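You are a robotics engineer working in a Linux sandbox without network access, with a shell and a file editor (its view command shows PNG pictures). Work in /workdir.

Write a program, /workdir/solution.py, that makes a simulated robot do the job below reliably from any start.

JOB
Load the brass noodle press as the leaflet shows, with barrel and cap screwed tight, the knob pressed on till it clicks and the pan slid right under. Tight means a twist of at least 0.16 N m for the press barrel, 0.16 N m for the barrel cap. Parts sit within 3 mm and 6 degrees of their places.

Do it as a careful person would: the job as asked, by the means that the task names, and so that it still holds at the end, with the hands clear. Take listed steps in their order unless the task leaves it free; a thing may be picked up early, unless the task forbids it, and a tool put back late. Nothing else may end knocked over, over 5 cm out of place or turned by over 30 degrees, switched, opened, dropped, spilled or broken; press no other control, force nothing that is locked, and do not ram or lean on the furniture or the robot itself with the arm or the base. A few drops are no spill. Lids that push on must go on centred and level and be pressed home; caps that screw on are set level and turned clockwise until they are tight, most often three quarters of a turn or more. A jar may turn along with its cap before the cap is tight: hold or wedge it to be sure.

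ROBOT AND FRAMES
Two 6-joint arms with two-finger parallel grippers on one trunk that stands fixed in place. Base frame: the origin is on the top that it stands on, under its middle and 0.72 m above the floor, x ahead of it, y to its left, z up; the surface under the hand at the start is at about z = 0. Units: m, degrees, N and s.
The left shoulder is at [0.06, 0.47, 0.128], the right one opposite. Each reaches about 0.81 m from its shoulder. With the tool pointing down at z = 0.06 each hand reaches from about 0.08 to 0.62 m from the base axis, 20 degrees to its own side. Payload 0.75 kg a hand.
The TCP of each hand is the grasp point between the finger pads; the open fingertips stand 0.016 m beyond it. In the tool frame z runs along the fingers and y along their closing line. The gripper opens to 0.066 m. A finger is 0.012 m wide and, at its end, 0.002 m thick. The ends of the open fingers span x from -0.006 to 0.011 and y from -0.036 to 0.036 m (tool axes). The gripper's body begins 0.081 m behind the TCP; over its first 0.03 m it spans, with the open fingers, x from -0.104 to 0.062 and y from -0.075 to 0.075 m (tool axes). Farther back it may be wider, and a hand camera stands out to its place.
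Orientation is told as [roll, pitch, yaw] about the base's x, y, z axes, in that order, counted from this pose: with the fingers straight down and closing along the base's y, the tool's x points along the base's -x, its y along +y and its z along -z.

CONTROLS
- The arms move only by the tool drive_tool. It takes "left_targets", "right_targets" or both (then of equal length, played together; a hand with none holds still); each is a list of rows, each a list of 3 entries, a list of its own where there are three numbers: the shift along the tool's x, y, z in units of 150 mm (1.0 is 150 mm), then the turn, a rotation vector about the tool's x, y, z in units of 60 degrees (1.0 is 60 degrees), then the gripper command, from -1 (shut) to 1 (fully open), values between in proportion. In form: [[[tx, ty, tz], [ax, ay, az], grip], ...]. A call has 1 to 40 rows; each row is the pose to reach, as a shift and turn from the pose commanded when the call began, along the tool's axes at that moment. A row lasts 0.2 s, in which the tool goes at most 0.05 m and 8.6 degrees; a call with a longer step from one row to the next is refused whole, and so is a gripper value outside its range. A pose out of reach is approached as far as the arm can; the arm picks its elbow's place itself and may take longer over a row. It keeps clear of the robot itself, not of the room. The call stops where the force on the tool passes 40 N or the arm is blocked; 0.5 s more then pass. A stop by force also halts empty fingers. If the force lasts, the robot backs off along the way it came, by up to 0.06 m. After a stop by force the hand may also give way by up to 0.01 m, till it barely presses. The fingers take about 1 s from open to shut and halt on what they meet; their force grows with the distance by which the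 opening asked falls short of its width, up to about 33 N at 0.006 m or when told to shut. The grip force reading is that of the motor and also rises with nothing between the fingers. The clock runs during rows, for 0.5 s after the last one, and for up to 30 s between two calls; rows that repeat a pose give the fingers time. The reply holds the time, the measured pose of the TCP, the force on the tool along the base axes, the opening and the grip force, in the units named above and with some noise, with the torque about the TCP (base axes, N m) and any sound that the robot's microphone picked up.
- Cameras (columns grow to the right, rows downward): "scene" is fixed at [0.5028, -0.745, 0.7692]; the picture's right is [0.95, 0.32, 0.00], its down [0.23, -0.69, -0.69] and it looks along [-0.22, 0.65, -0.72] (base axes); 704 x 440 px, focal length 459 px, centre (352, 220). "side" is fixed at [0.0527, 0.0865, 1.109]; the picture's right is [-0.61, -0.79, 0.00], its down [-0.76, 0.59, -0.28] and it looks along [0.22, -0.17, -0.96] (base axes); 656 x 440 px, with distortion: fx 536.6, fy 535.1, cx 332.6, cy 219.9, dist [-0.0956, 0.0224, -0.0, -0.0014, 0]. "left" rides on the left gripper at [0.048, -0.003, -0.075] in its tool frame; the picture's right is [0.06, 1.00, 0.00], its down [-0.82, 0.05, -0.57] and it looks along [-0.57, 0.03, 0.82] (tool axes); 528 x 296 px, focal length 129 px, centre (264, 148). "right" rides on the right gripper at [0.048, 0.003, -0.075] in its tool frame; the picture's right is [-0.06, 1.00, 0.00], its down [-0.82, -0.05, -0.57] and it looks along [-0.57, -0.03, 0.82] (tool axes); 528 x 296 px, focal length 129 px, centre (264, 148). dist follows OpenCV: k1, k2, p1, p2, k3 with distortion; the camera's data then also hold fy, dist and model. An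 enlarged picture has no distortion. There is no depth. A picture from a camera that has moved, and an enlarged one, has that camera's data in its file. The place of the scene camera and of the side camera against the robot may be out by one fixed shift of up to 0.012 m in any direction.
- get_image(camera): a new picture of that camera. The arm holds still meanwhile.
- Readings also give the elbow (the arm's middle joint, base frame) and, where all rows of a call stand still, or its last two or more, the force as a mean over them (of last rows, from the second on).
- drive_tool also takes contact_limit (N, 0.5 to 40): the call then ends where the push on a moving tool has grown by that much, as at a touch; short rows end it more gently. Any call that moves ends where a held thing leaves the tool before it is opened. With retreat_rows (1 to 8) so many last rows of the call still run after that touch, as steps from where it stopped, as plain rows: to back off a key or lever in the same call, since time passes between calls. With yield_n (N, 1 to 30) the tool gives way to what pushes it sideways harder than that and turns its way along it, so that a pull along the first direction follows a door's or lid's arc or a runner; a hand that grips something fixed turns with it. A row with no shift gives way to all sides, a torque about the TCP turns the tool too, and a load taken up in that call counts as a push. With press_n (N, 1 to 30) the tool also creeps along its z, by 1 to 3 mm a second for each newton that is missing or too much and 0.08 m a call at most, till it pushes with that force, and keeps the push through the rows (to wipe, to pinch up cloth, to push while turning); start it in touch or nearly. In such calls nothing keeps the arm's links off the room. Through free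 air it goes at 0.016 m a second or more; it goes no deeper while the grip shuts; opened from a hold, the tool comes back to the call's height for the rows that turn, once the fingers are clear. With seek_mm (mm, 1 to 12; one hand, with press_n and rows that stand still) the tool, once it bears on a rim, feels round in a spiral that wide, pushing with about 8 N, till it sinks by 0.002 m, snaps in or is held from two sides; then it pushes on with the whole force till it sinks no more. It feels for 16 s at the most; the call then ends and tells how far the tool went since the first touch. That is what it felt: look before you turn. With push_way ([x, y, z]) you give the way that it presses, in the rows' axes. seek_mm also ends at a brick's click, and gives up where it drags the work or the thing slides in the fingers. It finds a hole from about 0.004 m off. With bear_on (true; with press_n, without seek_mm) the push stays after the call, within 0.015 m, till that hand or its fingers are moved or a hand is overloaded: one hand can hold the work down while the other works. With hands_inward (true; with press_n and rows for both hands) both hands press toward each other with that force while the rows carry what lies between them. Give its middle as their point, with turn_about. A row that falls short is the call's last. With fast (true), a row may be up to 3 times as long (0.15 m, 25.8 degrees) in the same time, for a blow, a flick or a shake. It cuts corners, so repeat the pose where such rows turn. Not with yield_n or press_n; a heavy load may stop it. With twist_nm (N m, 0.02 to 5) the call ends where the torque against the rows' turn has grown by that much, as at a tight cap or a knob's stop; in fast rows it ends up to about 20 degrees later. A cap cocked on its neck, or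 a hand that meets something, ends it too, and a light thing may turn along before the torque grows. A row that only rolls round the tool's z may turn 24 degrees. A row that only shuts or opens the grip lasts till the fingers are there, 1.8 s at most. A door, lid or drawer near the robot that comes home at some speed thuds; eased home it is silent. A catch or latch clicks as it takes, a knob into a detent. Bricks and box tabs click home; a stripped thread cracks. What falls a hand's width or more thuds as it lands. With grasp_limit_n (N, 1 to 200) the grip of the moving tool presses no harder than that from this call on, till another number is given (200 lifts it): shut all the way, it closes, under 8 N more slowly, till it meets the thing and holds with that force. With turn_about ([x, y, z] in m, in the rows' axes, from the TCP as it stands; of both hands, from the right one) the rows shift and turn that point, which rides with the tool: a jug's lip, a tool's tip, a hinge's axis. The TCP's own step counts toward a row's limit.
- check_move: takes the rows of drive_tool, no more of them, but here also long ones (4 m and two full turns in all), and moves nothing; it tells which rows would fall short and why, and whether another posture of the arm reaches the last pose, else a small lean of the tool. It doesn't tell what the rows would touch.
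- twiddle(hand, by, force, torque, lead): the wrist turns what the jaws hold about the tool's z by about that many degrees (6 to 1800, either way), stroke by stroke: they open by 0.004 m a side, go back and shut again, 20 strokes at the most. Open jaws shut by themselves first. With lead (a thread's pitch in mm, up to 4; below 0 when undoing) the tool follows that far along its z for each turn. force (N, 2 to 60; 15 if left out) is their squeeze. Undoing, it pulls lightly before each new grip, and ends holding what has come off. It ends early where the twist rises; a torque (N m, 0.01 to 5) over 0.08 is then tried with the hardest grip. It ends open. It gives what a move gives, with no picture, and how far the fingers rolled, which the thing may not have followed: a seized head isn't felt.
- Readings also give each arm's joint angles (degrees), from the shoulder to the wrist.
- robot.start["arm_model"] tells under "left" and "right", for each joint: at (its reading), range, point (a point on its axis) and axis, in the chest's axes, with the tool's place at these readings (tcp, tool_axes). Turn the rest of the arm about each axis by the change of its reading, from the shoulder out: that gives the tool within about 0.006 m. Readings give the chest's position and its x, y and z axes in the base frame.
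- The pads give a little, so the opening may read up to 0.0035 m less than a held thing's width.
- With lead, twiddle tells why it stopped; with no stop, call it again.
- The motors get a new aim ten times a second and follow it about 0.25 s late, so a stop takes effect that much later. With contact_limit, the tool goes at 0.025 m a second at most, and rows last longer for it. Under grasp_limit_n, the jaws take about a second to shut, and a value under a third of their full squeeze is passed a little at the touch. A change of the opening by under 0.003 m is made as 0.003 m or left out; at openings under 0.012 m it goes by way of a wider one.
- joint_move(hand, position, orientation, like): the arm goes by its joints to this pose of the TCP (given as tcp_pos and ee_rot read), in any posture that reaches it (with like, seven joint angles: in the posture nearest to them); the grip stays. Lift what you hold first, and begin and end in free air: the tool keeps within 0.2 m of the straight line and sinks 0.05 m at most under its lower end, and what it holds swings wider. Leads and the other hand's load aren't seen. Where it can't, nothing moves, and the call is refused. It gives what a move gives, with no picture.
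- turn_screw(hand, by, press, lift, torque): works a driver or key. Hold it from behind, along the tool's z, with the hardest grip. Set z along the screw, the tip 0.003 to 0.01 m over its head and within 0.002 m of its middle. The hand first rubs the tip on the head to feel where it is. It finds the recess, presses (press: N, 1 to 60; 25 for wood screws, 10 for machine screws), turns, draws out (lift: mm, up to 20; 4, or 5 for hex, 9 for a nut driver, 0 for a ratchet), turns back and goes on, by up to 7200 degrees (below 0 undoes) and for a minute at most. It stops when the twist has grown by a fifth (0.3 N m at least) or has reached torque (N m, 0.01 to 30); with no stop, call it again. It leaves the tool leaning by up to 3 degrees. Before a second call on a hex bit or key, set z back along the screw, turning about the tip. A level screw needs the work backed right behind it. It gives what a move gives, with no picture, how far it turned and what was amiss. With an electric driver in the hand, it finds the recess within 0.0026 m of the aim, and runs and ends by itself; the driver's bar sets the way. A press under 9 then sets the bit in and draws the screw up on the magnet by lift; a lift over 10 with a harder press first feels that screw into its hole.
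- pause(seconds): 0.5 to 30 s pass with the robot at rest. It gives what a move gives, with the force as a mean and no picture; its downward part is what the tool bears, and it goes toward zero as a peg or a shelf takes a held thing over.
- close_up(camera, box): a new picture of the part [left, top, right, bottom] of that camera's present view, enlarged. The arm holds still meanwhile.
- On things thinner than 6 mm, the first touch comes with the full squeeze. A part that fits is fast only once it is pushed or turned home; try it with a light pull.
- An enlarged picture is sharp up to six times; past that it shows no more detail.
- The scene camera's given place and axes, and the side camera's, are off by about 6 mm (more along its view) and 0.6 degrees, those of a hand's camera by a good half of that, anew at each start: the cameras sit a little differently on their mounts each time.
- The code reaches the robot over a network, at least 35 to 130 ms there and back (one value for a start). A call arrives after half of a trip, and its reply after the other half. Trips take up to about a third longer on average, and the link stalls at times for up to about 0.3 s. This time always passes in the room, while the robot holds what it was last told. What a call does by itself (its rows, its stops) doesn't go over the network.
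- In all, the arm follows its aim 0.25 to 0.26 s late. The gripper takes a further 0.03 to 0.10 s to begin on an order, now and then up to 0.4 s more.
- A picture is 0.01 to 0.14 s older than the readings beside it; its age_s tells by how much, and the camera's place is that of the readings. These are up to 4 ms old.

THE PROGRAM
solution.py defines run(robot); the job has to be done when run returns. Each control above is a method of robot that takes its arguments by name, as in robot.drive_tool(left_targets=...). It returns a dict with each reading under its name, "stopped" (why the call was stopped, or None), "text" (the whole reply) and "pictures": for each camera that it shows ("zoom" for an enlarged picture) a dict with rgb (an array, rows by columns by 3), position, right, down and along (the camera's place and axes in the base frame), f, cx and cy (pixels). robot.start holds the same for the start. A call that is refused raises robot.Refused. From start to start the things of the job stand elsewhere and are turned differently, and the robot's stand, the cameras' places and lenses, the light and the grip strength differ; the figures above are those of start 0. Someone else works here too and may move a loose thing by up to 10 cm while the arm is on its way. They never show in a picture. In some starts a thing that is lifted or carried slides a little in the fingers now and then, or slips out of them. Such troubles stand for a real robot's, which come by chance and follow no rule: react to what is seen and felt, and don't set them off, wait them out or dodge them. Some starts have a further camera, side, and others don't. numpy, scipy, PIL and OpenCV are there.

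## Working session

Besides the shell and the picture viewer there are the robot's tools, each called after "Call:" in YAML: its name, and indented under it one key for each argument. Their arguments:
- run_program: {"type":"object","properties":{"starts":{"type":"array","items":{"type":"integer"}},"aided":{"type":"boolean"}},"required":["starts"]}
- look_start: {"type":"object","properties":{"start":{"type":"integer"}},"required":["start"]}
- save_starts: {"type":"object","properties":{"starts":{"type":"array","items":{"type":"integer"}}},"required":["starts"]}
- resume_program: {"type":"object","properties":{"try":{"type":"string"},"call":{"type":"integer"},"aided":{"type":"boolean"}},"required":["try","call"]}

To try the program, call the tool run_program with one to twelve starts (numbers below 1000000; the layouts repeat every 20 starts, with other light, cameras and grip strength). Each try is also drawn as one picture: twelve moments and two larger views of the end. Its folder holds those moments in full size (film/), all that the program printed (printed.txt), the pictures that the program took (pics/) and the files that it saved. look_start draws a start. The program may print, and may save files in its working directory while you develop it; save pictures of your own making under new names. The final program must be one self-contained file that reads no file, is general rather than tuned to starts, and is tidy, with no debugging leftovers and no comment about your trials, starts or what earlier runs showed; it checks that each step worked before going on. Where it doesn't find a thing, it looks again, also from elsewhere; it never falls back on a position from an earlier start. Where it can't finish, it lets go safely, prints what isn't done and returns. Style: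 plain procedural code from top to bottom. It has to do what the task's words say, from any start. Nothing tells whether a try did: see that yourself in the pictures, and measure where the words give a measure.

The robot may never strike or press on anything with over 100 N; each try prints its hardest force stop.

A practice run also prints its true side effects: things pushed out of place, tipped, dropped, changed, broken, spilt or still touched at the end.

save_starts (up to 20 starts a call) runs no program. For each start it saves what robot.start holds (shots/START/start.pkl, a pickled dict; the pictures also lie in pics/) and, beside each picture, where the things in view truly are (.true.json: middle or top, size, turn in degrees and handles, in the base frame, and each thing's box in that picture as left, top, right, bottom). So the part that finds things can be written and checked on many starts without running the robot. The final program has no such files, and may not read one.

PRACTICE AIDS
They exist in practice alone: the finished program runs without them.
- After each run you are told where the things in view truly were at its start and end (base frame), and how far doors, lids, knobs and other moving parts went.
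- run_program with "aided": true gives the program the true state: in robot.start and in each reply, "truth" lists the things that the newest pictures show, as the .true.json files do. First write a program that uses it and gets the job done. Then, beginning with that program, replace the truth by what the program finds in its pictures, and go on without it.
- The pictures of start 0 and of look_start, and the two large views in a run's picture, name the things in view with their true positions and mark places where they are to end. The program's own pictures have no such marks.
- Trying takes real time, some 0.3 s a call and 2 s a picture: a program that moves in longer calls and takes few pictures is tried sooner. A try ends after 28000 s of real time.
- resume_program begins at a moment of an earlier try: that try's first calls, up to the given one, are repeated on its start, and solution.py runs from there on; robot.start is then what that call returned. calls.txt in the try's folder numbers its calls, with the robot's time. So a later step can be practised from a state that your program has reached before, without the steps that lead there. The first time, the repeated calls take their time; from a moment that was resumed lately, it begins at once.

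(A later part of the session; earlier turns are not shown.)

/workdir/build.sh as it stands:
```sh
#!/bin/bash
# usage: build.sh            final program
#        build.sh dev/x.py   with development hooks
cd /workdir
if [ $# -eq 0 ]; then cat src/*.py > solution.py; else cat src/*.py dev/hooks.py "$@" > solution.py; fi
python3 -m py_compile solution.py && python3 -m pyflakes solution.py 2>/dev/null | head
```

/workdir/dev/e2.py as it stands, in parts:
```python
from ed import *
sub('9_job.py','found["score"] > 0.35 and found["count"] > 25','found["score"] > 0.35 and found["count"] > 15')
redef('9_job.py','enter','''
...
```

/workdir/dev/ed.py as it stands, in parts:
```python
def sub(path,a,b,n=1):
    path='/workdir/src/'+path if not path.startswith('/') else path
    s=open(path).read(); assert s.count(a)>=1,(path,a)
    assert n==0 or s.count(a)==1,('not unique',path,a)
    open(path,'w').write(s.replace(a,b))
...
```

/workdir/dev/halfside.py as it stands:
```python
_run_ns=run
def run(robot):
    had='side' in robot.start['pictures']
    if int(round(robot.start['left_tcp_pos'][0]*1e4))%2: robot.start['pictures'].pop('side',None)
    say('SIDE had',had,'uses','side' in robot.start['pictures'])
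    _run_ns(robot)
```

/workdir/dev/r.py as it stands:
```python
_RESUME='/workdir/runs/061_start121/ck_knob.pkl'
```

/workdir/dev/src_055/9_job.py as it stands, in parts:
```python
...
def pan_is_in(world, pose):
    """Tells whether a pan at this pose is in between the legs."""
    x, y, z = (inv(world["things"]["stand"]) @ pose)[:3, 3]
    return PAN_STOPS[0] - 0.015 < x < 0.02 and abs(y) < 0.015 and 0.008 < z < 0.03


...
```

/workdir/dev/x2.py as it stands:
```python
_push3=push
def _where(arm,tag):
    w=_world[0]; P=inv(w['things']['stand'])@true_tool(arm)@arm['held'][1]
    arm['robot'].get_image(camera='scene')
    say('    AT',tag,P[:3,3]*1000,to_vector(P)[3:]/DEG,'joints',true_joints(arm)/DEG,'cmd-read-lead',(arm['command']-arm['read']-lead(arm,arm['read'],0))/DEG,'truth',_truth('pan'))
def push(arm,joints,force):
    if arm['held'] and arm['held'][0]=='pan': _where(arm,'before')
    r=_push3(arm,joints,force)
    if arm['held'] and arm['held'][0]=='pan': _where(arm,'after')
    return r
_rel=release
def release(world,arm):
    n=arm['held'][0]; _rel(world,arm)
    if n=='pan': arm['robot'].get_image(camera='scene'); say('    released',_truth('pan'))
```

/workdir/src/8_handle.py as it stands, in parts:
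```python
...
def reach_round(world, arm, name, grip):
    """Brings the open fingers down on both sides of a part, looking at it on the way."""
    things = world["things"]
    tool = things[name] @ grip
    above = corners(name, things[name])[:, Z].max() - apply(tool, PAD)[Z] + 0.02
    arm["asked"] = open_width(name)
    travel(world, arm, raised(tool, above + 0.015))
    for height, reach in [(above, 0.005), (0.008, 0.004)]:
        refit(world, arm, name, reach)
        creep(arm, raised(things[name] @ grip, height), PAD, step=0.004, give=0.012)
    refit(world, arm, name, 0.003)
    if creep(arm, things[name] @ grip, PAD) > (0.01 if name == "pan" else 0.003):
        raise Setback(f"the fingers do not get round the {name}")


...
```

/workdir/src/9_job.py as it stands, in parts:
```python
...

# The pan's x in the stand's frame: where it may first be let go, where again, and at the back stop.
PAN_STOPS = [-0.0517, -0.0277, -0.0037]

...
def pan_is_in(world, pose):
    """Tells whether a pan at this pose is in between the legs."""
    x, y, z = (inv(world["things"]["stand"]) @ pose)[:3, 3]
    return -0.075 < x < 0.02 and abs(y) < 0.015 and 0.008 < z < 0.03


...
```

```bash
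cd /workdir && grep -v " fit " runs/062_start121/log.txt | cut -c1-260
```

```text
[694 766s] ===== pan cpu 1
[695 771s] PLAN pan right 14 -37.5 None 0.3s
[703 780s]   creep [ 0.18  1.7  13.48] -> [ 0.4  -0.46 -0.28] rot [-0.55 -0.11 -0.06] in 4 elbow 126
[710 785s]   creep [ 0.26  1.41 25.82] -> [ 0.8   0.05 -0.56] rot [-1.01 -0.15  0.02] in 6 elbow 128
[715 788s]   creep [0.96 0.3  7.  ] -> [ 0.37 -0.06  0.13] rot [-0.95 -0.03 -0.18] in 4 elbow 129
[716 790s] GRASP pan right opening 13.3 est [ 148.82 -323.85   19.07] truth ([0.332, -0.373, 0.02], 0, 180.0) tilt 7
[722 799s] AIM pan views 3 est [-140.06  -47.66   68.18] 2.3 true [-140.  -48.   69.] 1 rod 
[730 805s] AIM pan views 3 est [-139.94  -47.22   50.08] 1.8 true [-140.  -48.   51.] 2 rod 
[738 810s] AIM pan views 3 est [-140.08  -48.31   41.27] 0.3 true [-139.  -48.   42.] 1 rod 
[745 818s]   <drive_tool> right hand out of reach, approached as far as the arm can: row 1 (row 1: the arm would meet the robot's body; short by 0.009 m and 4.0 degrees) keys=[]
[745 818s]   RESYNC right [-0.64  2.01 -2.22  0.07  0.73  3.47] [ 0.3 -6.9 -1.9] at [ 29.23 -92.93  56.51] ['fit_part', 'fit_part', 'slide_pan', 'enter_pan', 'guide', 'make_up', 'drive', 'drive']
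[746 818s]   <drive_tool> right hand out of reach, approached as far as the arm can: row 1 (row 1: the arm would meet the robot's body; short by 0.01 m and 4.0 degrees) keys=[]
[746 818s]   RESYNC right [-0.75  1.29 -1.98  0.27  0.55  3.3 ] [ 0.5 -5.6 -1.7] at [ 29.23 -92.73  56.61] ['fit_part', 'fit_part', 'slide_pan', 'enter_pan', 'guide', 'make_up', 'drive', 'drive']
[747 819s]   <drive_tool> right hand out of reach, approached as far as the arm can: row 1 (row 1: the arm would meet the robot's body; short by 0.01 m and 4.0 degrees) keys=[]
[747 819s]   RESYNC right [-0.75  1.29 -1.96  0.27  0.53  3.29] [ 0.1 -5.3 -2.1] at [ 29.23 -92.63  56.71] ['fit_part', 'fit_part', 'slide_pan', 'enter_pan', 'guide', 'make_up', 'drive', 'drive']
[748 820s]   <drive_tool> right hand out of reach, approached as far as the arm can: row 1 (row 1: the arm would meet the robot's body; short by 0.009 m and 4.0 degrees) keys=[]
[748 820s]   RESYNC right [-0.73  1.26 -1.92  0.27  0.52  3.31] [ 0.3 -6.1 -1.5] at [ 29.33 -92.43  56.71] ['fit_part', 'fit_part', 'slide_pan', 'enter_pan', 'guide', 'make_up', 'drive', 'drive']
[749 821s]   <drive_tool> right hand out of reach, approached as far as the arm can: row 1 (row 1: the arm would meet the robot's body; short by 0.009 m and 4.0 degrees) keys=[]
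[749 821s]   RESYNC right [-0.72  1.27 -1.93  0.27  0.5   3.32] [ 0.  -5.2 -1.9] at [ 29.43 -92.43  56.81] ['fit_part', 'fit_part', 'slide_pan', 'enter_pan', 'guide', 'make_up', 'drive', 'drive']
[750 821s]     AT before [-92.84 -17.31  23.32] [ 0.22 -0.2  21.37] joints [  91.99   13.51  106.5     5.63   62.9  -112.83] cmd-read-lead [-0. -0. -0.  0. -0. -0.] truth ([0.066, -0.075, 0.044], 1, -67.0)
[751 822s]   push [0. 0. 0.] read [0.3, -7.7, -1.5] None z 56.7
[752 822s]     AT after [-92.88 -18.24  23.  ] [-0.02 -0.04 21.29] joints [  91.93   13.56  106.47    5.75   63.14 -112.84] cmd-read-lead [ 0.06 -0.04  0.03 -0.12 -0.24  0.02] truth ([0.066, -0.076, 0.044], 1, -67.0)
[756 824s] AIM pan views 3 est [-138.27  -47.91   37.33] 1.6 true [-138.  -48.   38.] 1 rod 
[761 827s] AIM pan views 3 est [-140.23  -50.59   42.84] 0.9 true [-139.  -50.   43.] 2 rod 
[769 835s]   <drive_tool> right hand out of reach, approached as far as the arm can: row 1 (row 1: the arm would meet the robot's body; short by 0.008 m and 3.0 degrees) keys=[]
[769 835s]   RESYNC right [-0.51  1.46 -1.78  0.23  0.17  2.74] [ 1.4 -6.9 -2.2] at [ 30.69 -94.43  56.62] ['fit_part', 'fit_part', 'slide_pan', 'enter_pan', 'guide', 'make_up', 'drive', 'drive']
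[770 836s]   <drive_tool> right hand out of reach, approached as far as the arm can: row 1 (row 1: the arm would meet the robot's body; short by 0.009 m and 4.0 degrees) keys=[]
[770 836s]   RESYNC right [-0.67  1.32 -1.87  0.23  0.32  2.9 ] [ 0.6 -6.5 -1.8] at [ 30.69 -94.23  56.72] ['fit_part', 'fit_part', 'slide_pan', 'enter_pan', 'guide', 'make_up', 'drive', 'drive']
[771 837s]   <drive_tool> right hand out of reach, approached as far as the arm can: row 1 (row 1: the arm would meet the robot's body; short by 0.01 m and 4.0 degrees) keys=[]
[771 837s]   RESYNC right [-0.67  1.31 -1.86  0.24  0.32  2.93] [ 1.  -5.8 -2.1] at [ 30.69 -94.13  56.72] ['fit_part', 'fit_part', 'slide_pan', 'enter_pan', 'guide', 'make_up', 'drive', 'drive']
[772 838s]   <drive_tool> right hand out of reach, approached as far as the arm can: row 1 (row 1: the arm would meet the robot's body; short by 0.01 m and 4.0 degrees) keys=[]
[772 838s]   RESYNC right [-0.67  1.29 -1.81  0.24  0.28  2.93] [-0.6 -5.3 -2.1] at [ 30.69 -93.93  56.82] ['fit_part', 'fit_part', 'slide_pan', 'enter_pan', 'guide', 'make_up', 'drive', 'drive']
[773 839s]   <drive_tool> right hand out of reach, approached as far as the arm can: row 1 (row 1: the arm would meet the robot's body; short by 0.009 m and 4.0 degrees) keys=[]
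[773 839s]   RESYNC right [-0.69  1.29 -1.86  0.23  0.34  2.92] [-0.2 -5.1 -1.3] at [ 30.59 -94.03  56.62] ['fit_part', 'fit_part', 'slide_pan', 'enter_pan', 'guide', 'make_up', 'drive', 'drive']
[774 839s]     AT before [-90.92 -18.81  24.6 ] [-0.12 -0.03 20.84] joints [  92.81   13.69  106.2     3.51   63.69 -111.31] cmd-read-lead [-0.  0.  0.  0. -0. -0.] truth ([0.067, -0.077, 0.045], 3, -67.0)
[775 840s]   push [0. 0. 0.] read [0.9, -4.8, -1.3] None z 56.7
[776 840s]     AT after [-90.91 -18.61  24.7 ] [-0.12 -0.03 20.84] joints [  92.8    13.72  106.15    3.51   63.72 -111.31] cmd-read-lead [ 0.   -0.01  0.06  0.   -0.03  0.  ] truth ([0.067, -0.076, 0.045], 3, -67.0)
[780 842s] AIM pan views 3 est [-139.62  -49.2    38.75] 1.0 true [-139.  -49.   39.] 2 rod 
[781 844s]   <drive_tool> right hand out of reach, approached as far as the arm can: row 1 (row 1: the arm would meet the robot's body; short by 0.006 m and 1.0 degrees) keys=[]
[781 844s]   RESYNC right [ 0.63  0.84 -1.58 -0.76  0.88  0.28] [ 0.1 -7.2 -1.1] at [   2.18 -105.98   51.44] ['fit_part', 'slide_pan', 'enter_pan', 'close_in', 'go_straight', 'follow', 'drive', 'drive']
[782 845s]   <drive_tool> right hand out of reach, approached as far as the arm can: row 1 (row 1: the arm would meet the robot's body; short by 0.005 m and 1.0 degrees) keys=[]
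[782 845s]   RESYNC right [ 0.28 -0.01 -0.45 -0.22  0.19  0.05] [-0.3 -5.8 -1.2] at [   2.18 -105.78   51.54] ['fit_part', 'fit_part', 'slide_pan', 'enter_pan', 'close_in', 'make_up', 'drive', 'drive']
[783 846s]   <drive_tool> right hand out of reach, approached as far as the arm can: row 1 (row 1: the arm would meet the robot's body; short by 0.004 m and 1.0 degrees) keys=[]
[783 846s]   RESYNC right [ 0.36 -0.02 -0.72 -0.47  0.44  0.12] [ 1.4 -5.8 -1.4] at [   2.18 -105.58   51.55] ['fit_part', 'fit_part', 'slide_pan', 'enter_pan', 'close_in', 'make_up', 'drive', 'drive']
[784 847s]   <drive_tool> right hand out of reach, approached as far as the arm can: row 1 (row 1: the arm would meet the robot's body; short by 0.004 m and 1.0 degrees) keys=[]
[784 847s]   RESYNC right [ 0.31 -0.02 -0.61 -0.47  0.33  0.05] [ 1.8 -7.3 -2. ] at [   1.79 -105.27   52.05] ['fit_part', 'fit_part', 'slide_pan', 'enter_pan', 'close_in', 'make_up', 'drive', 'drive']
[785 848s]   <drive_tool> right hand out of reach, approached as far as the arm can: row 1 (row 1: the arm would meet the robot's body; short by 0.004 m and 1.0 degrees) keys=[]
[785 848s]   RESYNC right [ 0.32 -0.04 -0.58 -0.47  0.33  0.07] [-0.2 -6.3 -2. ] at [   1.79 -105.07   52.15] ['fit_part', 'fit_part', 'slide_pan', 'enter_pan', 'close_in', 'make_up', 'drive', 'drive']
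[788 848s] AIM pan views 3 est [-140.46  -43.9    39.48] 0.6 true [-140.  -44.   40.] 3 rod 
[789 850s]   <drive_tool> right hand out of reach, approached as far as the arm can: row 1 (row 1: the arm would meet the robot's body; short by 0.004 m and 1.0 degrees) keys=[]
[789 850s]   RESYNC right [ 0.3   0.18 -0.88 -0.67  0.73  0.03] [ 1.3 -4.9 -1.9] at [   1.7  -104.77   52.15] ['fit_part', 'fit_part', 'slide_pan', 'enter_pan', 'guide', 'make_up', 'drive', 'drive']
[790 851s]   <drive_tool> right hand out of reach, approached as far as the arm can: row 1 (row 1: the arm would meet the robot's body; short by 0.004 m and 1.0 degrees) keys=[]
[790 851s]   RESYNC right [ 0.29  0.1  -0.83 -0.66  0.73  0.02] [ 0.9 -4.7 -1.4] at [   1.6  -104.47   51.85] ['fit_part', 'fit_part', 'slide_pan', 'enter_pan', 'guide', 'make_up', 'drive', 'drive']
[791 851s]   <drive_tool> right hand out of reach, approached as far as the arm can: row 1 (row 1: the arm would meet the robot's body; short by 0.004 m and 1.0 degrees) keys=[]
[791 851s]   RESYNC right [ 0.3   0.1  -0.81 -0.66  0.72  0.02] [ 1.  -5.4 -1.1] at [   1.6  -104.37   51.85] ['fit_part', 'fit_part', 'slide_pan', 'enter_pan', 'guide', 'make_up', 'drive', 'drive']
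[792 852s]   <drive_tool> right hand out of reach, approached as far as the arm can: row 1 (row 1: the arm would meet the robot's body; short by 0.003 m and 1.0 degrees) keys=[]
[792 852s]   RESYNC right [ 0.23  0.11 -0.8  -0.55  0.72 -0.1 ] [ 1.2 -4.2 -0.7] at [   1.5  -104.27   51.95] ['fit_part', 'fit_part', 'slide_pan', 'enter_pan', 'guide', 'make_up', 'drive', 'drive']
[793 853s]   <drive_tool> right hand out of reach, approached as far as the arm can: row 1 (row 1: the arm would meet the robot's body; short by 0.004 m and 1.0 degrees) keys=[]
[793 853s]   RESYNC right [ 0.25  0.09 -0.78 -0.58  0.71 -0.07] [ 0.3 -4.4 -1.2] at [   1.5  -104.17   51.95] ['fit_part', 'fit_part', 'slide_pan', 'enter_pan', 'guide', 'make_up', 'drive', 'drive']
[794 854s]   <drive_tool> right hand out of reach, approached as far as the arm can: row 1 (row 1: the arm would meet the robot's body; short by 0.008 m and 5.0 degrees) keys=[]
[794 854s]   RESYNC right [-0.68  0.13 -0.83 -0.98  1.05 -5.29] [ 0.2 -3.7 -1. ] at [   1.51 -104.07   51.95] ['fit_part', 'fit_part', 'slide_pan', 'enter_pan', 'guide', 'make_up', 'drive', 'drive']
[795 855s]   <drive_tool> right hand out of reach, approached as far as the arm can: row 1 (row 1: the arm would meet the robot's body; short by 0.008 m and 5.0 degrees) keys=[]
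[795 855s]   RESYNC right [-0.68  0.12 -0.82 -0.98  1.04 -5.29] [ 0.2 -2.9 -2. ] at [   1.51 -103.97   51.95] ['fit_part', 'fit_part', 'slide_pan', 'enter_pan', 'guide', 'make_up', 'drive', 'drive']
[796 856s]   <drive_tool> right hand out of reach, approached as far as the arm can: row 1 (row 1: the arm would meet the robot's body; short by 0.008 m and 5.0 degrees) keys=[]
[796 856s]   RESYNC right [-0.67  0.19 -0.84 -0.97  0.99 -5.29] [ 0.4 -3.  -0.8] at [   1.6  -104.17   52.35] ['fit_part', 'fit_part', 'slide_pan', 'enter_pan', 'guide', 'make_up', 'drive', 'drive']
[797 856s]   <drive_tool> right hand out of reach, approached as far as the arm can: row 1 (row 1: the arm would meet the robot's body; short by 0.008 m and 5.0 degrees) keys=[]
[797 856s]   RESYNC right [-0.68  0.17 -0.83 -0.98  1.   -5.3 ] [ 0.8 -3.   0.4] at [   1.5  -104.17   52.35] ['fit_part', 'fit_part', 'slide_pan', 'enter_pan', 'guide', 'make_up', 'drive', 'drive']
[798 857s]   <drive_tool> right hand out of reach, approached as far as the arm can: row 1 (row 1: the arm would meet the robot's body; short by 0.008 m and 5.0 degrees) keys=[]
[798 857s]   RESYNC right [-0.68  0.16 -0.81 -0.97  0.99 -5.3 ] [ 1.4 -3.2 -0.7] at [   1.5  -104.07   52.35] ['fit_part', 'fit_part', 'slide_pan', 'enter_pan', 'guide', 'make_up', 'drive', 'drive']
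[799 857s]     AT before [-117.55  -37.46   19.52] [ 0.02  0.56 13.09] joints [  96.77   12.93  108.34    4.86   62.16 -100.39] cmd-read-lead [ 0.  0. -0.  0.  0.  0.] truth ([0.04, -0.093, 0.04], 3, -75.0)
[800 859s]   push [0. 0. 0.] read [-0.2, -3.0, -0.9] None z 52.3
[801 859s]     AT after [-117.55  -37.46   19.52] [ 0.02  0.56 13.09] joints [  96.77   12.93  108.34    4.86   62.16 -100.39] cmd-read-lead [0.   0.01 0.   0.   0.   0.  ] truth ([0.04, -0.093, 0.04], 3, -75.0)
[802 860s] PRINT Setback: the pan jams between the legs.
[803 860s]     AT before [-116.44  -39.77   15.53] [-0.82  0.73 13.15] joints [  96.54   13.46  108.43    5.02   62.41 -100.75] cmd-read-lead [-0.   -1.4   0.58  0.05  0.03  0.1 ] truth ([0.041, -0.095, 0.036], 3, -75.0)
[804 861s]   push [0. 0. 0.] read [0.5, 0.0, -0.5] None z 48.8
[805 861s]     AT after [-116.29  -39.87   15.74] [-0.8   0.63 13.15] joints [  96.58   13.42  108.46    4.91   62.39 -100.65] cmd-read-lead [-0.04  0.05 -0.03  0.11  0.01 -0.09] truth ([0.041, -0.095, 0.036], 3, -75.0)
[815 877s]   creep [ 0.27 -0.55 16.03] -> [0.19 0.5  4.41] rot [ 0.09 -0.07  0.33] in 5 elbow 137
[817 880s]     released ([0.215, -0.256, 0.02], 0, -88.0)
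[839 911s] SURVEY {'pan': ([240.0, -258.0, 20.0], 0)} stand [183.37 -51.27]
[839 911s] PLAN pan right 14 -37.5 None 0.3s
[847 930s]   creep [-4.38  0.3  18.05] -> [ 0.12 -0.81  0.01] rot [ 0.16 -1.48  0.27] in 4 elbow 135
[853 934s]   creep [-0.32 -1.06 26.25] -> [0.39 0.13 0.6 ] rot [ 0.2  -1.55  0.14] in 5 elbow 137
[858 938s]   creep [0.35 0.72 8.01] -> [-0.11 -0.    0.45] rot [ 0.11 -1.75 -0.12] in 4 elbow 138
[859 939s] GRASP pan right opening 13.3 est [  33.   -206.93   19.52] truth ([0.215, -0.256, 0.02], 0, -89.0) tilt 7
[865 948s] AIM pan views 3 est [-139.42  -46.04   65.7 ] 0.4 true [-139.  -47.   66.] 1 rod 
[873 954s] AIM pan views 3 est [-139.57  -47.34   48.73] 0.7 true [-139.  -49.   49.] 0 rod 
[877 956s] AIM pan views 3 est [-141.34  -46.24   42.32] 0.8 true [-141.  -48.   42.] 0 rod 
[886 965s]   <drive_tool> right hand out of reach, approached as far as the arm can: row 1 (row 1: the arm would meet the robot's body; short by 0.006 m and 2.0 degrees) keys=[]
[886 965s]   RESYNC right [-0.6   1.18 -0.93  0.19 -0.08  1.57] [-0.4 -6.9 -1.3] at [ 30.48 -89.57  59.17] ['fit_part', 'fit_part', 'slide_pan', 'enter_pan', 'guide', 'make_up', 'drive', 'drive']
[887 966s]   <drive_tool> right hand out of reach, approached as far as the arm can: row 1 (row 1: the arm would meet the robot's body; short by 0.006 m and 3.0 degrees) keys=[]
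[887 966s]   RESYNC right [-0.49  0.86 -1.22  0.15  0.2   2.26] [ 0.1 -6.  -2.2] at [ 30.49 -89.37  59.18] ['fit_part', 'fit_part', 'slide_pan', 'enter_pan', 'guide', 'make_up', 'drive', 'drive']
[888 966s]   <drive_tool> right hand out of reach, approached as far as the arm can: row 1 (row 1: the arm would meet the robot's body; short by 0.006 m and 3.0 degrees) keys=[]
[888 966s]   RESYNC right [-0.49  0.83 -1.16  0.16  0.15  2.25] [ 1.1 -6.2 -1.4] at [ 30.49 -89.17  59.28] ['fit_part', 'fit_part', 'slide_pan', 'enter_pan', 'guide', 'make_up', 'drive', 'drive']
[889 967s]   <drive_tool> right hand out of reach, approached as far as the arm can: row 1 (row 1: the arm would meet the robot's body; short by 0.007 m and 3.0 degrees) keys=[]
[889 967s]   RESYNC right [-0.49  0.83 -1.14  0.16  0.13  2.24] [ 0.4 -6.2 -2. ] at [ 30.49 -89.07  59.38] ['fit_part', 'fit_part', 'slide_pan', 'enter_pan', 'guide', 'make_up', 'drive', 'drive']
[890 968s]   <drive_tool> right hand out of reach, approached as far as the arm can: row 1 (row 1: the arm would meet the robot's body; short by 0.007 m and 3.0 degrees) keys=[]
[890 968s]   RESYNC right [-0.49  0.75 -1.07  0.16  0.14  2.25] [-0.8 -6.3 -1.9] at [ 30.49 -88.67  59.18] ['fit_part', 'fit_part', 'slide_pan', 'enter_pan', 'guide', 'make_up', 'drive', 'drive']
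[891 968s]     AT before [-90.04 -13.75  24.28] [-0.07 -0.13 19.86] joints [  91.03   13.4   106.24    7.35   62.5  -112.35] cmd-read-lead [ 0.  0. -0. -0.  0.  0.] truth ([0.068, -0.073, 0.044], 0, -70.0)
[892 969s]   push [0. 0. 0.] read [-0.4, -2.0, -0.9] None z 59.3
[893 969s]     AT after [-89.9  -13.66  24.38] [-0.07 -0.13 19.76] joints [  91.01   13.42  106.19    7.35   62.52 -112.27] cmd-read-lead [ 0.02 -0.01  0.05 -0.   -0.02 -0.08] truth ([0.068, -0.073, 0.044], 0, -70.0)
[897 972s] AIM pan views 3 est [-140.23  -47.54   40.01] 0.4 true [-140.  -48.   41.] 0 rod 
[903 976s] AIM pan views 3 est [-139.39  -51.81   41.59] 2.7 true [-138.  -52.   43.] 1 rod 
[912 984s]   <drive_tool> right hand out of reach, approached as far as the arm can: row 1 (row 1: the arm would meet the robot's body; short by 0.005 m and 2.0 degrees) keys=[]
[912 984s]   RESYNC right [-0.57  1.12 -1.65  0.36  0.56  1.67] [ 0.4 -6.7 -1.6] at [ 29.96 -93.02  55.94] ['fit_part', 'fit_part', 'slide_pan', 'enter_pan', 'guide', 'make_up', 'drive', 'drive']
[913 985s]   <drive_tool> right hand out of reach, approached as far as the arm can: row 1 (row 1: the arm would meet the robot's body; short by 0.009 m and 3.0 degrees) keys=[]
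[913 985s]   RESYNC right [-0.59  0.9  -1.43  0.39  0.36  2.35] [ 0.5 -6.9 -2.2] at [ 30.47 -92.12  55.94] ['fit_part', 'fit_part', 'slide_pan', 'enter_pan', 'guide', 'make_up', 'drive', 'drive']
[914 986s]   <drive_tool> right hand out of reach, approached as far as the arm can: row 1 (row 1: the arm would meet the robot's body; short by 0.007 m and 3.0 degrees) keys=[]
[914 986s]   RESYNC right [-0.61  0.91 -1.42  0.39  0.34  2.35] [ 0.5 -6.6 -1.5] at [ 30.48 -91.92  56.04] ['fit_part', 'fit_part', 'slide_pan', 'enter_pan', 'guide', 'make_up', 'drive', 'drive']
[915 987s]   <drive_tool> right hand out of reach, approached as far as the arm can: row 1 (row 1: the arm would meet the robot's body; short by 0.007 m and 3.0 degrees) keys=[]
[915 987s]   RESYNC right [-0.59  0.94 -1.47  0.35  0.45  2.39] [-0.6 -6.4 -2. ] at [ 30.48 -91.72  56.04] ['fit_part', 'fit_part', 'slide_pan', 'enter_pan', 'guide', 'make_up', 'drive', 'drive']
[916 988s]   <drive_tool> right hand out of reach, approached as far as the arm can: row 1 (row 1: the arm would meet the robot's body; short by 0.007 m and 3.0 degrees) keys=[]
[916 988s]   RESYNC right [-0.58  0.93 -1.43  0.36  0.4   2.39] [ 1.1 -6.  -2.4] at [ 30.58 -91.62  56.14] ['fit_part', 'fit_part', 'slide_pan', 'enter_pan', 'guide', 'make_up', 'drive', 'drive']
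[917 988s]     AT before [-90.15 -17.16  22.77] [ 0.14 -0.33 20.2 ] joints [  92.57   13.    107.3     4.07   61.36 -110.31] cmd-read-lead [ 0. -0. -0. -0.  0.  0.] truth ([0.068, -0.075, 0.043], 2, -69.0)
[918 989s]   push [0. 0. 0.] read [-0.8, -5.4, -1.3] None z 56.0
[919 989s]     AT after [-90.44 -17.05  22.67] [ 0.14 -0.33 20.2 ] joints [  92.61   13.03  107.28    4.07   61.35 -110.27] cmd-read-lead [-0.04 -0.02  0.02 -0.    0.01 -0.04] truth ([0.068, -0.075, 0.043], 2, -69.0)
[923 992s] AIM pan views 3 est [-138.06  -51.44   37.04] 3.5 true [-137.  -52.   37.] 1 rod 
[931 997s] AIM pan views 3 est [-141.18  -40.7    42.69] 1.1 true [-141.  -41.   43.] 3 rod 
[938 1004s]   <drive_tool> right hand out of reach, approached as far as the arm can: row 1 (row 1: the arm would meet the robot's body; short by 0.004 m and 1.0 degrees) keys=[]
[938 1004s]   RESYNC right [-0.02  1.07 -1.83 -0.75  0.71  1.59] [ 0.6 -7.9 -1.5] at [ 26.5  -95.17  56.15] ['fit_part', 'fit_part', 'slide_pan', 'enter_pan', 'guide', 'make_up', 'drive', 'drive']
[939 1005s]   <drive_tool> right hand out of reach, approached as far as the arm can: row 1 (row 1: the arm would meet the robot's body; short by 0.004 m and 1.0 degrees) keys=[]
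[939 1005s]   RESYNC right [-0.34  0.36 -0.75  0.08  0.32  0.75] [ 0.1 -6.7 -1.3] at [ 26.6  -94.77  56.25] ['fit_part', 'fit_part', 'slide_pan', 'enter_pan', 'guide', 'make_up', 'drive', 'drive']
[940 1006s]   <drive_tool> right hand out of reach, approached as far as the arm can: row 1 (row 1: the arm would meet the robot's body; short by 0.004 m and 1.0 degrees) keys=[]
[940 1006s]   RESYNC right [-0.32  0.36 -0.72  0.08  0.3   0.76] [ 0.5 -5.9 -1.9] at [ 26.7  -94.57  56.35] ['fit_part', 'fit_part', 'slide_pan', 'enter_pan', 'guide', 'make_up', 'drive', 'drive']
[941 1007s]   <drive_tool> right hand out of reach, approached as far as the arm can: row 1 (row 1: the arm would meet the robot's body; short by 0.004 m and 1.0 degrees) keys=[]
[941 1007s]   RESYNC right [-0.33  0.34 -0.68  0.08  0.27  0.76] [-0.4 -5.8 -1.8] at [ 26.7  -94.37  56.45] ['fit_part', 'fit_part', 'slide_pan', 'enter_pan', 'guide', 'make_up', 'drive', 'drive']
[942 1008s]   <drive_tool> right hand out of reach, approached as far as the arm can: row 1 (row 1: the arm would meet the robot's body; short by 0.015 m and 6.0 degrees) keys=[]
[942 1008s]   RESYNC right [-1.19  1.84 -2.97  0.29  0.82  4.35] [ 0.  -5.4 -2.5] at [ 26.71 -94.27  56.45] ['fit_part', 'fit_part', 'slide_pan', 'enter_pan', 'guide', 'make_up', 'drive', 'drive']
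[943 1008s]   <drive_tool> right hand out of reach, approached as far as the arm can: row 1 (row 1: the arm would meet the robot's body; short by 0.016 m and 6.0 degrees) keys=[]
[943 1008s]   RESYNC right [-1.2   1.87 -2.99  0.29  0.81  4.34] [ 0.1 -5.2 -2.2] at [ 26.6  -94.37  56.55] ['fit_part', 'fit_part', 'slide_pan', 'enter_pan', 'guide', 'make_up', 'drive', 'drive']
[944 1009s]   <drive_tool> right hand out of reach, approached as far as the arm can: row 1 (row 1: the arm would meet the robot's body; short by 0.015 m and 6.0 degrees) keys=[]
[944 1009s]   RESYNC right [-1.2   1.84 -2.93  0.29  0.78  4.34] [ 0.3 -4.6 -1.3] at [ 26.61 -94.17  56.65] ['fit_part', 'fit_part', 'slide_pan', 'enter_pan', 'guide', 'make_up', 'drive', 'drive']
[945 1010s]   <drive_tool> right hand out of reach, approached as far as the arm can: row 1 (row 1: the arm would meet the robot's body; short by 0.014 m and 6.0 degrees) keys=[]
[945 1010s]   RESYNC right [-1.19  1.83 -2.92  0.29  0.78  4.34] [-0.1 -4.3 -0.8] at [ 26.61 -94.07  56.65] ['fit_part', 'fit_part', 'slide_pan', 'enter_pan', 'guide', 'make_up', 'drive', 'drive']
[946 1011s]   <drive_tool> right hand out of reach, approached as far as the arm can: row 1 (row 1: the arm would meet the robot's body; short by 0.014 m and 6.0 degrees) keys=[]
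[946 1011s]   RESYNC right [-1.17  1.87 -2.98  0.25  0.89  4.38] [-0.1 -4.3 -1.8] at [ 26.61 -93.97  56.65] ['fit_part', 'fit_part', 'slide_pan', 'enter_pan', 'guide', 'make_up', 'drive', 'drive']
[947 1011s]     AT before [-95.18 -15.48  22.86] [ 0.15  0.09 23.23] joints [  93.05   13.6   106.36    4.28   63.39 -113.22] cmd-read-lead [ 0.  0. -0.  0. -0.  0.] truth ([0.063, -0.075, 0.043], 2, -65.0)
[948 1012s]   push [0. 0. 0.] read [0.5, -2.5, -0.6] None z 56.7
[949 1012s]     AT after [-95.08 -15.38  22.86] [ 0.15  0.09 23.23] joints [  93.04   13.61  106.34    4.28   63.39 -113.24] cmd-read-lead [ 0.02 -0.01  0.02  0.   -0.01  0.01] truth ([0.063, -0.075, 0.043], 2, -65.0)
[950 1015s] PRINT Setback: the pan jams between the legs.
[951 1015s]     AT before [-115.84  -35.78   18.92] [-0.06 -0.98 12.82] joints [ 97.2   12.72 108.76   3.98  61.02 -98.62] cmd-read-lead [ 0.34 -0.35  0.68 -0.02 -0.34 -0.11] truth ([0.041, -0.091, 0.038], 3, -75.0)
[952 1016s]   push [0. 0. 0.] read [-0.9, -0.6, -0.4] None z 50.5
[953 1016s]     AT after [-116.17  -35.72   17.93] [ 0.04 -0.96 12.91] joints [ 97.24  12.75 108.93   4.    60.72 -98.69] cmd-read-lead [-0.04 -0.03 -0.17 -0.02  0.3   0.08] truth ([0.041, -0.091, 0.038], 3, -75.0)
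[963 1032s]   creep [-0.55 -1.65 14.9 ] -> [0.49 0.31 4.29] rot [ 0.24  0.04 -0.08] in 5 elbow 137
[965 1034s]     released ([0.215, -0.257, 0.02], 0, -89.0)
[987 1059s] SURVEY {'pan': ([242.0, -258.0, 19.0], 0)} stand [183.37 -51.27]
[987 1059s] PLAN pan right 14 -37.5 None 0.3s
[995 1077s]   creep [-3.38  1.92 15.36] -> [ 0.27 -0.09 -0.08] rot [-0.6  -0.97 -0.85] in 4 elbow 135
[1001 1082s]   creep [-1.06 -0.33 25.66] -> [ 0.25 -0.43  0.41] rot [-0.53 -1.3  -0.55] in 5 elbow 137
[1006 1085s]   creep [-0.34 -0.25  7.51] -> [-0.08  0.11 -0.24] rot [-0.76 -1.64 -0.73] in 4 elbow 138
[1007 1087s] GRASP pan right opening 13.3 est [  33.08 -207.66   19.28] truth ([0.215, -0.258, 0.02], 0, -89.0) tilt 6
[1013 1096s] AIM pan views 3 est [-139.23  -46.2    68.81] 0.3 true [-139.  -47.   68.] 1 rod 
[1021 1101s] AIM pan views 3 est [-141.15  -48.41   48.59] 2.6 true [-140.  -48.   49.] 1 rod 
[1029 1107s] AIM pan views 3 est [-139.33  -43.55   42.47] 1.2 true [-139.  -44.   43.] 3 rod 
[1038 1115s]   <drive_tool> right hand out of reach, approached as far as the arm can: row 1 (row 1: the arm would meet the robot's body; short by 0.01 m and 4.0 degrees) keys=[]
[1038 1115s]   RESYNC right [-0.64  2.27 -2.8   0.4   0.51  4.06] [-0.2 -6.1 -1. ] at [ 31.99 -94.52  56.54] ['fit_part', 'fit_part', 'slide_pan', 'enter_pan', 'guide', 'make_up', 'drive', 'drive']
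[1039 1116s]   <drive_tool> right hand out of reach, approached as far as the arm can: row 1 (row 1: the arm would meet the robot's body; short by 0.012 m and 5.0 degrees) keys=[]
[1039 1116s]   RESYNC right [-0.65  1.5  -2.23  0.13  0.5   3.63] [ 0.1 -6.7 -1.3] at [ 31.91 -93.12  56.55] ['fit_part', 'fit_part', 'slide_pan', 'enter_pan', 'guide', 'make_up', 'drive', 'drive']
[1040 1117s]   <drive_tool> right hand out of reach, approached as far as the arm can: row 1 (row 1: the arm would meet the robot's body; short by 0.012 m and 4.0 degrees) keys=[]
[1040 1117s]   RESYNC right [-0.63  1.52 -2.25  0.12  0.46  3.73] [ 1.  -6.3 -1.7] at [ 32.01 -93.02  56.65] ['fit_part', 'fit_part', 'slide_pan', 'enter_pan', 'guide', 'make_up', 'drive', 'drive']
[1041 1118s]   <drive_tool> right hand out of reach, approached as far as the arm can: row 1 (row 1: the arm would meet the robot's body; short by 0.011 m and 4.0 degrees) keys=[]
[1041 1118s]   RESYNC right [-0.64  1.5  -2.2   0.12  0.43  3.73] [-0.2 -5.7 -1.6] at [ 32.01 -92.82  56.75] ['fit_part', 'fit_part', 'slide_pan', 'enter_pan', 'guide', 'make_up', 'drive', 'drive']
[1042 1119s]   <drive_tool> right hand out of reach, approached as far as the arm can: row 1 (row 1: the arm would meet the robot's body; short by 0.011 m and 4.0 degrees) keys=[]
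[1042 1119s]   RESYNC right [-0.63  1.49 -2.19  0.12  0.43  3.73] [ 0.8 -5.2 -2.1] at [ 32.01 -92.72  56.75] ['fit_part', 'fit_part', 'slide_pan', 'enter_pan', 'guide', 'make_up', 'drive', 'drive']
[1043 1119s]     AT before [-88.82 -16.56  24.18] [ 0.    0.11 21.74] joints [  92.34   13.66  106.23    4.04   63.34 -111.42] cmd-read-lead [ 0. -0.  0. -0.  0.  0.] truth ([0.069, -0.075, 0.044], 2, -67.0)
[1044 1120s]   push [0. 0. 0.] read [0.3, -5.7, -1.7] None z 56.8
[1045 1120s]     AT after [-88.92 -15.96  24.18] [ 0.    0.11 21.74] joints [  92.35   13.76  106.08    4.04   63.39 -111.41] cmd-read-lead [-0.01 -0.09  0.15  0.   -0.05 -0.01] truth ([0.069, -0.075, 0.044], 2, -67.0)
[1049 1122s] AIM pan views 3 est [-138.78  -44.08   37.64] 2.2 true [-139.  -45.   38.] 3 rod 
[1057 1128s] AIM pan views 3 est [-137.63  -50.43   44.11] 0.5 true [-137.  -51.   45.] 1 rod 
[1074 1144s]     released ([0.103, -0.053, 0.034], 0, -88.0)
[1083 1153s]   creep [-3.15 -0.37 20.73] -> [ 0.39  0.18 -0.21] rot [0.32 0.28 0.51] in 6 elbow 98
[1089 1157s]   creep [ 0.91  0.67 22.78] -> [-0.27  0.39 -0.45] rot [-0.03  0.97  0.41] in 5 elbow 100
[1094 1161s]   creep [0.03 0.34 7.56] -> [ 0.15 -0.68 -0.02] rot [-0.14  0.86 -0.02] in 4 elbow 100
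[1095 1162s] GRASP pan right opening 13.3 est [-75.84  -1.65  34.27] truth ([0.103, -0.053, 0.034], 0, -88.0) tilt 1
[1098 1162s] AIM pan views 3 est [-76.14  -3.25  32.72] 1.3 true [-77.  -3.  34.] 0 rod 
[1107 1171s]     released ([0.127, -0.048, 0.034], 0, -90.0)
[1115 1180s]   creep [-1.79 -2.76 15.02] -> [ 0.28  0.1  -0.2 ] rot [ 0.94  0.03 -0.31] in 5 elbow 97
[1121 1184s]   creep [ 0.09  0.02 22.52] -> [-0.66 -0.    0.2 ] rot [ 0.77  0.27 -0.13] in 5 elbow 99
[1126 1188s]   creep [-0.68  0.01  7.69] -> [0.81 0.32 0.34] rot [ 0.96 -0.05 -0.32] in 4 elbow 99
[1127 1189s] GRASP pan right opening 13.3 est [-52.19   3.    34.73] truth ([0.127, -0.047, 0.034], 0, -90.0) tilt 16
[1130 1189s] AIM pan views 3 est [-52.38   2.53  32.92] 0.9 true [-53.   3.  34.] 0 rod 
[1144 1201s] AIM pan views 3 est [-29.17  -0.76  33.11] 0.8 true [-30.  -1.  36.] 0 rod 
[1148 1203s] AIM pan views 3 est [-28.25  -0.85  40.  ] 0.6 true [-29.  -1.  42.] 1 rod 
[1157 1213s]   creep [-0.39 -1.06  8.25] -> [0.08 1.25 0.84] rot [ 0.98 -0.89 -0.21] in 9 elbow 101
[1158 1213s]     AT before [-3.43  1.59 14.42] [ 0.76 -1.28 -0.22] joints [ 90.29  18.89 100.76 -17.72  60.22 -80.72] cmd-read-lead [-0.07  0.78  0.62  0.06 -0.57 -0.05] truth ([0.152, -0.049, 0.034], 1, -90.0)
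[1159 1214s]   push [0. 0. 0.] read [0.1, -1.8, -1.9] None z 51.2
[1160 1214s]     AT after [-3.53  1.59 14.32] [ 0.76 -1.28 -0.22] joints [ 90.3   18.9  100.77 -17.73  60.2  -80.7 ] cmd-read-lead [-0.01 -0.   -0.01  0.    0.01 -0.02] truth ([0.152, -0.049, 0.034], 1, -90.0)
[1163 1217s]     AT before [-3.42  1.79 14.42] [ 0.76 -1.28 -0.22] joints [ 90.29  18.92 100.71 -17.72  60.23 -80.72] cmd-read-lead [ 0.   -0.02  0.05 -0.   -0.02  0.01] truth ([0.152, -0.049, 0.034], 0, -90.0)
[1164 1219s]   push [ 3.   -0.01  0.  ] read [-8.8, -2.2, -1.1] None z 52.3
[1165 1219s]     AT after [-2.78  2.49 16.59] [ 0.78 -2.28 -0.01] joints [ 90.74  18.97 100.64 -18.84  60.49 -79.95] cmd-read-lead [-2.13 -0.03  0.07 -1.83 -0.1  -0.77] truth ([0.152, -0.049, 0.035], 1, -90.0)
[1166 1219s]     AT before [-2.78  2.49 16.59] [ 0.78 -2.28 -0.01] joints [ 90.74  18.97 100.64 -18.84  60.49 -79.95] cmd-read-lead [-2.13 -0.03  0.07 -1.83 -0.1  -0.77] truth ([0.152, -0.049, 0.035], 1, -90.0)
[1167 1220s]   push [0. 0. 0.] read [0.1, -2.0, 0.4] None z 52.3
[1168 1220s]     AT after [-2.88  2.39 16.59] [ 0.77 -2.28 -0.01] joints [ 90.76  18.95 100.66 -18.84  60.48 -79.94] cmd-read-lead [-0.01  0.02 -0.03  0.    0.   -0.02] truth ([0.152, -0.049, 0.035], 1, -90.0)
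[1170 1222s]     released ([0.152, -0.049, 0.034], 0, -90.0)
[1174 1224s] INSPECT pan True [-2.68  2.05 13.96] 0.0 truth ([0.152, -0.049, 0.034], 0, -90.0)
[1174 1224s] DONE pan truth ([0.152, -0.049, 0.034], 0, -90.0)
[1174 1224s] checkpoint pan
[1175 1234s] PRINT The press is loaded.
[1175 1234s] END cpu 64
```

View /workdir/runs/062_start121/film.png

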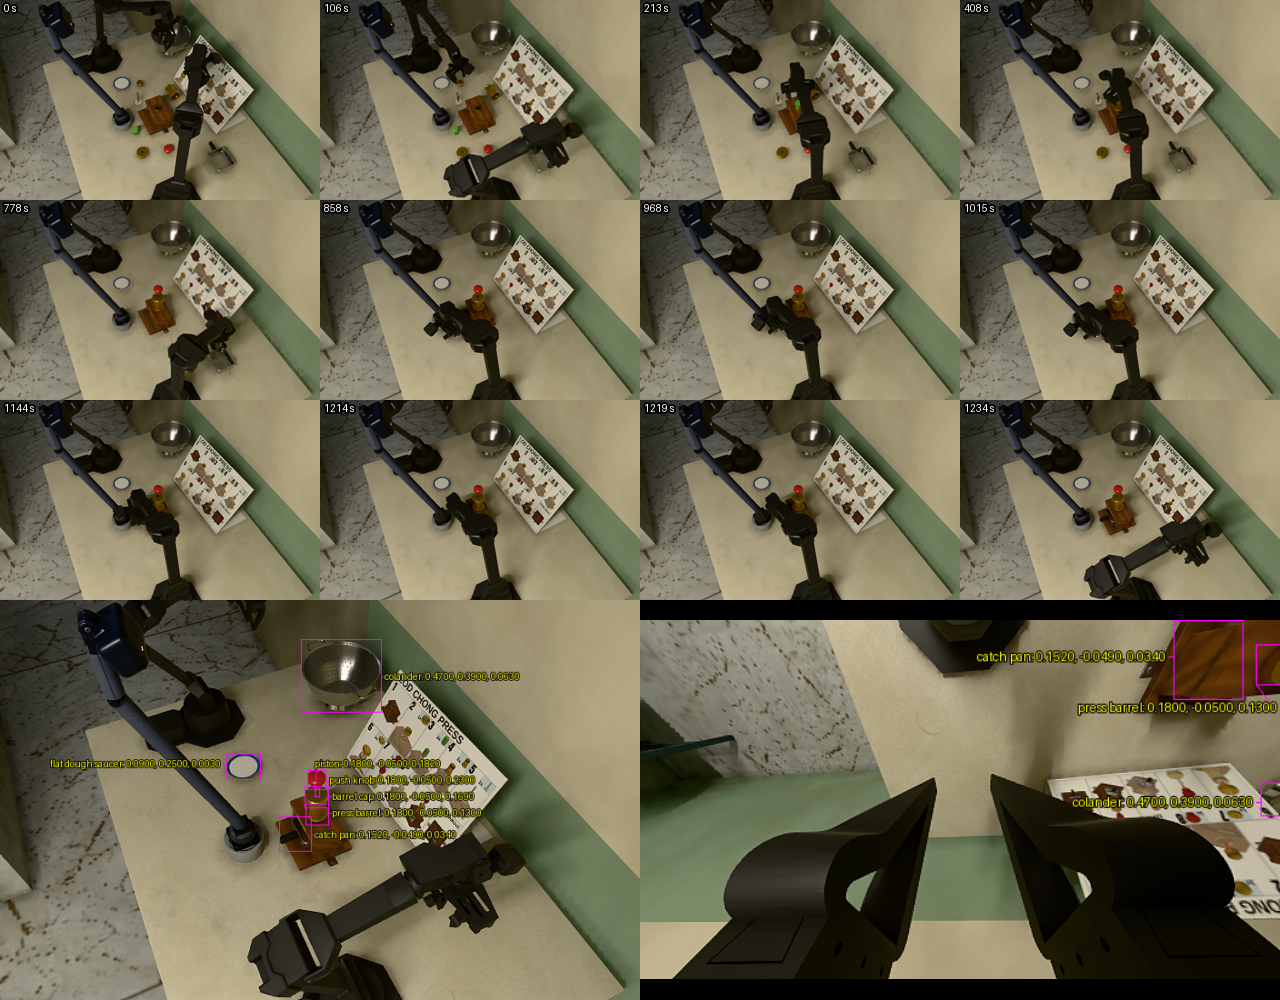

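```bash
cd /workdir/dev && python3 - <<'E'
from ed import *
sub('9_job.py','''# The pan's x in the stand's frame: where it may first be let go, where again, and at the back stop.
PAN_STOPS = [-0.0517, -0.0277, -0.0037]''','''# The pan's x in the stand's frame: where the hand may let go to take a new grip, and last the back stop.
PAN_STOPS = [-0.0597, -0.0517, -0.0277, -0.0037]''')
sub('9_job.py','return -0.075 < x < 0.02 and','return PAN_STOPS[0] - 0.015 < x < 0.02 and')
sub('8_handle.py','(0.01 if name == "pan" else 0.003)','(0.011 if name == "pan" else 0.003)')
E
cd /workdir && ./build.sh dev/dbg.py dev/whole.py dev/x2.py dev/r.py
```

```text
(no output)
```

Call:
resume_program:
  try: "061_start121"
  call: 694
  aided: true

```text
start 121: the program ran to its end; ended at 926 s after 177 calls; force stops 0; side effects: none; picture: runs/063_start121/film.png
truly, at the start (base frame, m): die cup middle [0.183, 0.201, 0.009], turned 157.0 degrees; pandan dough middle [0.039, -0.082, 0.023], turned -102.0 degrees; piston middle [0.124, 0.083, 0.044], turned 42.0 degrees; catch pan middle [0.332, -0.373, 0.02], turned 180.0 degrees; press barrel middle [0.311, 0.057, 0.026], turned 93.0 degrees; barrel cap middle [0.024, -0.2, 0.009], turned 178.0 degrees; push knob middle [0.14, -0.241, 0.016], turned 57.0 degrees; leaflet middle [0.479, -0.05, 0.133], turned -87.0 degrees; flat dough saucer middle [0.09, 0.25, 0.003], turned -90.0 degrees; colander middle [0.47, 0.39, 0.063], turned -82.0 degrees
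truly, at the end (base frame, m): piston middle [0.18, -0.05, 0.182], turned 38.0 degrees; catch pan middle [0.152, -0.049, 0.034], turned -90.0 degrees; press barrel middle [0.18, -0.05, 0.13], turned 136.0 degrees; barrel cap middle [0.18, -0.05, 0.169], turned 157.0 degrees; push knob middle [0.18, -0.05, 0.23], turned 61.0 degrees; colander middle [0.47, 0.39, 0.063], turned -82.0 degrees; flat dough saucer middle [0.09, 0.25, 0.003], turned -90.0 degrees
The press is loaded.
```

```bash
cd /workdir && grep -v " fit \|AT " runs/063_start121/log.txt | cut -c1-200
```

```text
[694 766s] ===== pan cpu 1
[695 771s] PLAN pan right 13 -45.0 None 0.3s
[703 780s]   creep [ 0.18 -0.43 16.03] -> [ 0.11  0.88 -0.01] rot [0.23 0.25 0.61] in 4 elbow 128
[709 784s]   creep [ 0.21  0.36 26.26] -> [ 1.07 -0.28  0.36] rot [-0.07  0.25  0.13] in 5 elbow 130
[714 788s]   creep [1.2  0.35 7.08] -> [0.53 0.3  0.4 ] rot [-0.06  0.15  0.02] in 4 elbow 131
[715 789s] GRASP pan right opening 13.3 est [ 148.97 -323.69   19.82] truth ([0.332, -0.373, 0.02], 0, 180.0) tilt 15
[721 800s] AIM pan views 3 est [-139.78  -48.26   68.05] 2.2 true [-138.  -48.   69.] 1 rod 
[725 802s] AIM pan views 3 est [-143.03  -49.02   52.2 ] 0.7 true [-141.  -49.   53.] 1 rod 
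[733 807s] AIM pan views 3 est [-142.35  -46.45   42.43] 0.5 true [-140.  -46.   44.] 1 rod 
[744 817s]   push [0. 0. 0.] read [-0.2, -3.7, -1.4] None z 57.9
[749 819s] AIM pan views 3 est [-143.79  -47.11   41.3 ] 0.7 true [-142.  -47.   43.] 1 rod 
[753 821s] AIM pan views 3 est [-142.48  -49.54   44.08] 0.4 true [-140.  -49.   46.] 1 rod 
[772 836s] AIM pan views 3 est [-85.62  -2.23  37.14] 0.2 true [-84.  -3.  39.] 1 rod 
[778 844s]     released ([0.108, -0.053, 0.034], 0, -89.0)
[786 852s]   creep [-4.12 -0.84 17.59] -> [-0.01  0.88  0.65] rot [ 0.59 -0.62  0.08] in 5 elbow 98
[792 856s]   creep [ 0.42  1.2  22.89] -> [-0.71  0.45 -0.54] rot [ 0.15 -0.52  0.  ] in 5 elbow 100
[796 859s]   creep [-1.2   0.51  7.04] -> [-0.26 -1.    0.26] rot [ 0.61 -0.66 -0.08] in 3 elbow 101
[797 861s] GRASP pan right opening 13.3 est [-71.93  -1.64  33.84] truth ([0.108, -0.053, 0.034], 0, -89.0) tilt 1
[800 861s] AIM pan views 3 est [-71.94  -3.    32.08] 1.0 true [-72.  -3.  34.] 0 rod 
[809 869s]     released ([0.127, -0.05, 0.034], 0, -90.0)
[817 878s]   creep [-1.79 -0.07 15.23] -> [ 0.14  0.35 -0.4 ] rot [ 0.07 -0.32  0.28] in 5 elbow 96
[823 882s]   creep [ 0.05  0.4  21.18] -> [-0.52 -0.08 -0.45] rot [ 0.09 -0.23  0.26] in 5 elbow 98
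[827 885s]   creep [-0.79  0.17  7.46] -> [-0.18 -0.14  0.39] rot [ 0.03 -0.53  0.12] in 3 elbow 99
[828 886s] GRASP pan right opening 13.3 est [-54.03   0.62  34.86] truth ([0.127, -0.05, 0.034], 0, -90.0) tilt 8
[831 886s] AIM pan views 3 est [-51.98  -0.06  33.66] 1.1 true [-53.   0.  34.] 0 rod 
[841 894s] AIM pan views 3 est [-28.93   0.46  34.22] 2.3 true [-30.   0.  34.] 0 rod 
[845 896s] AIM pan views 3 est [-26.65  -0.33  42.95] 0.2 true [-28.   0.  42.] 2 rod 
[853 905s]   creep [ 1.1  -0.61 11.04] -> [-0.05  1.02  1.27] rot [ 0.54  0.41 -0.67] in 8 elbow 99
[855 906s]   push [0. 0. 0.] read [0.8, 1.7, 0.3] None z 54.0
[860 910s]   push [ 3.   -0.01  0.  ] read [-8.3, 0.4, -0.1] None z 54.6
[863 912s]   push [0. 0. 0.] read [-0.6, 5.0, 0.1] None z 54.7
[866 913s]     released ([0.152, -0.049, 0.034], 0, -90.0)
[870 915s] INSPECT pan True [-1.96  1.08 14.  ] 0.0 truth ([0.152, -0.049, 0.034], 0, -90.0)
[870 915s] DONE pan truth ([0.152, -0.049, 0.034], 0, -90.0)
[870 915s] checkpoint pan
[871 925s] PRINT The press is loaded.
[871 925s] END cpu 22
```

```bash
cd /workdir && ./build.sh dev/dbg.py dev/whole.py dev/halfside.py
```

```text
(no output)
```

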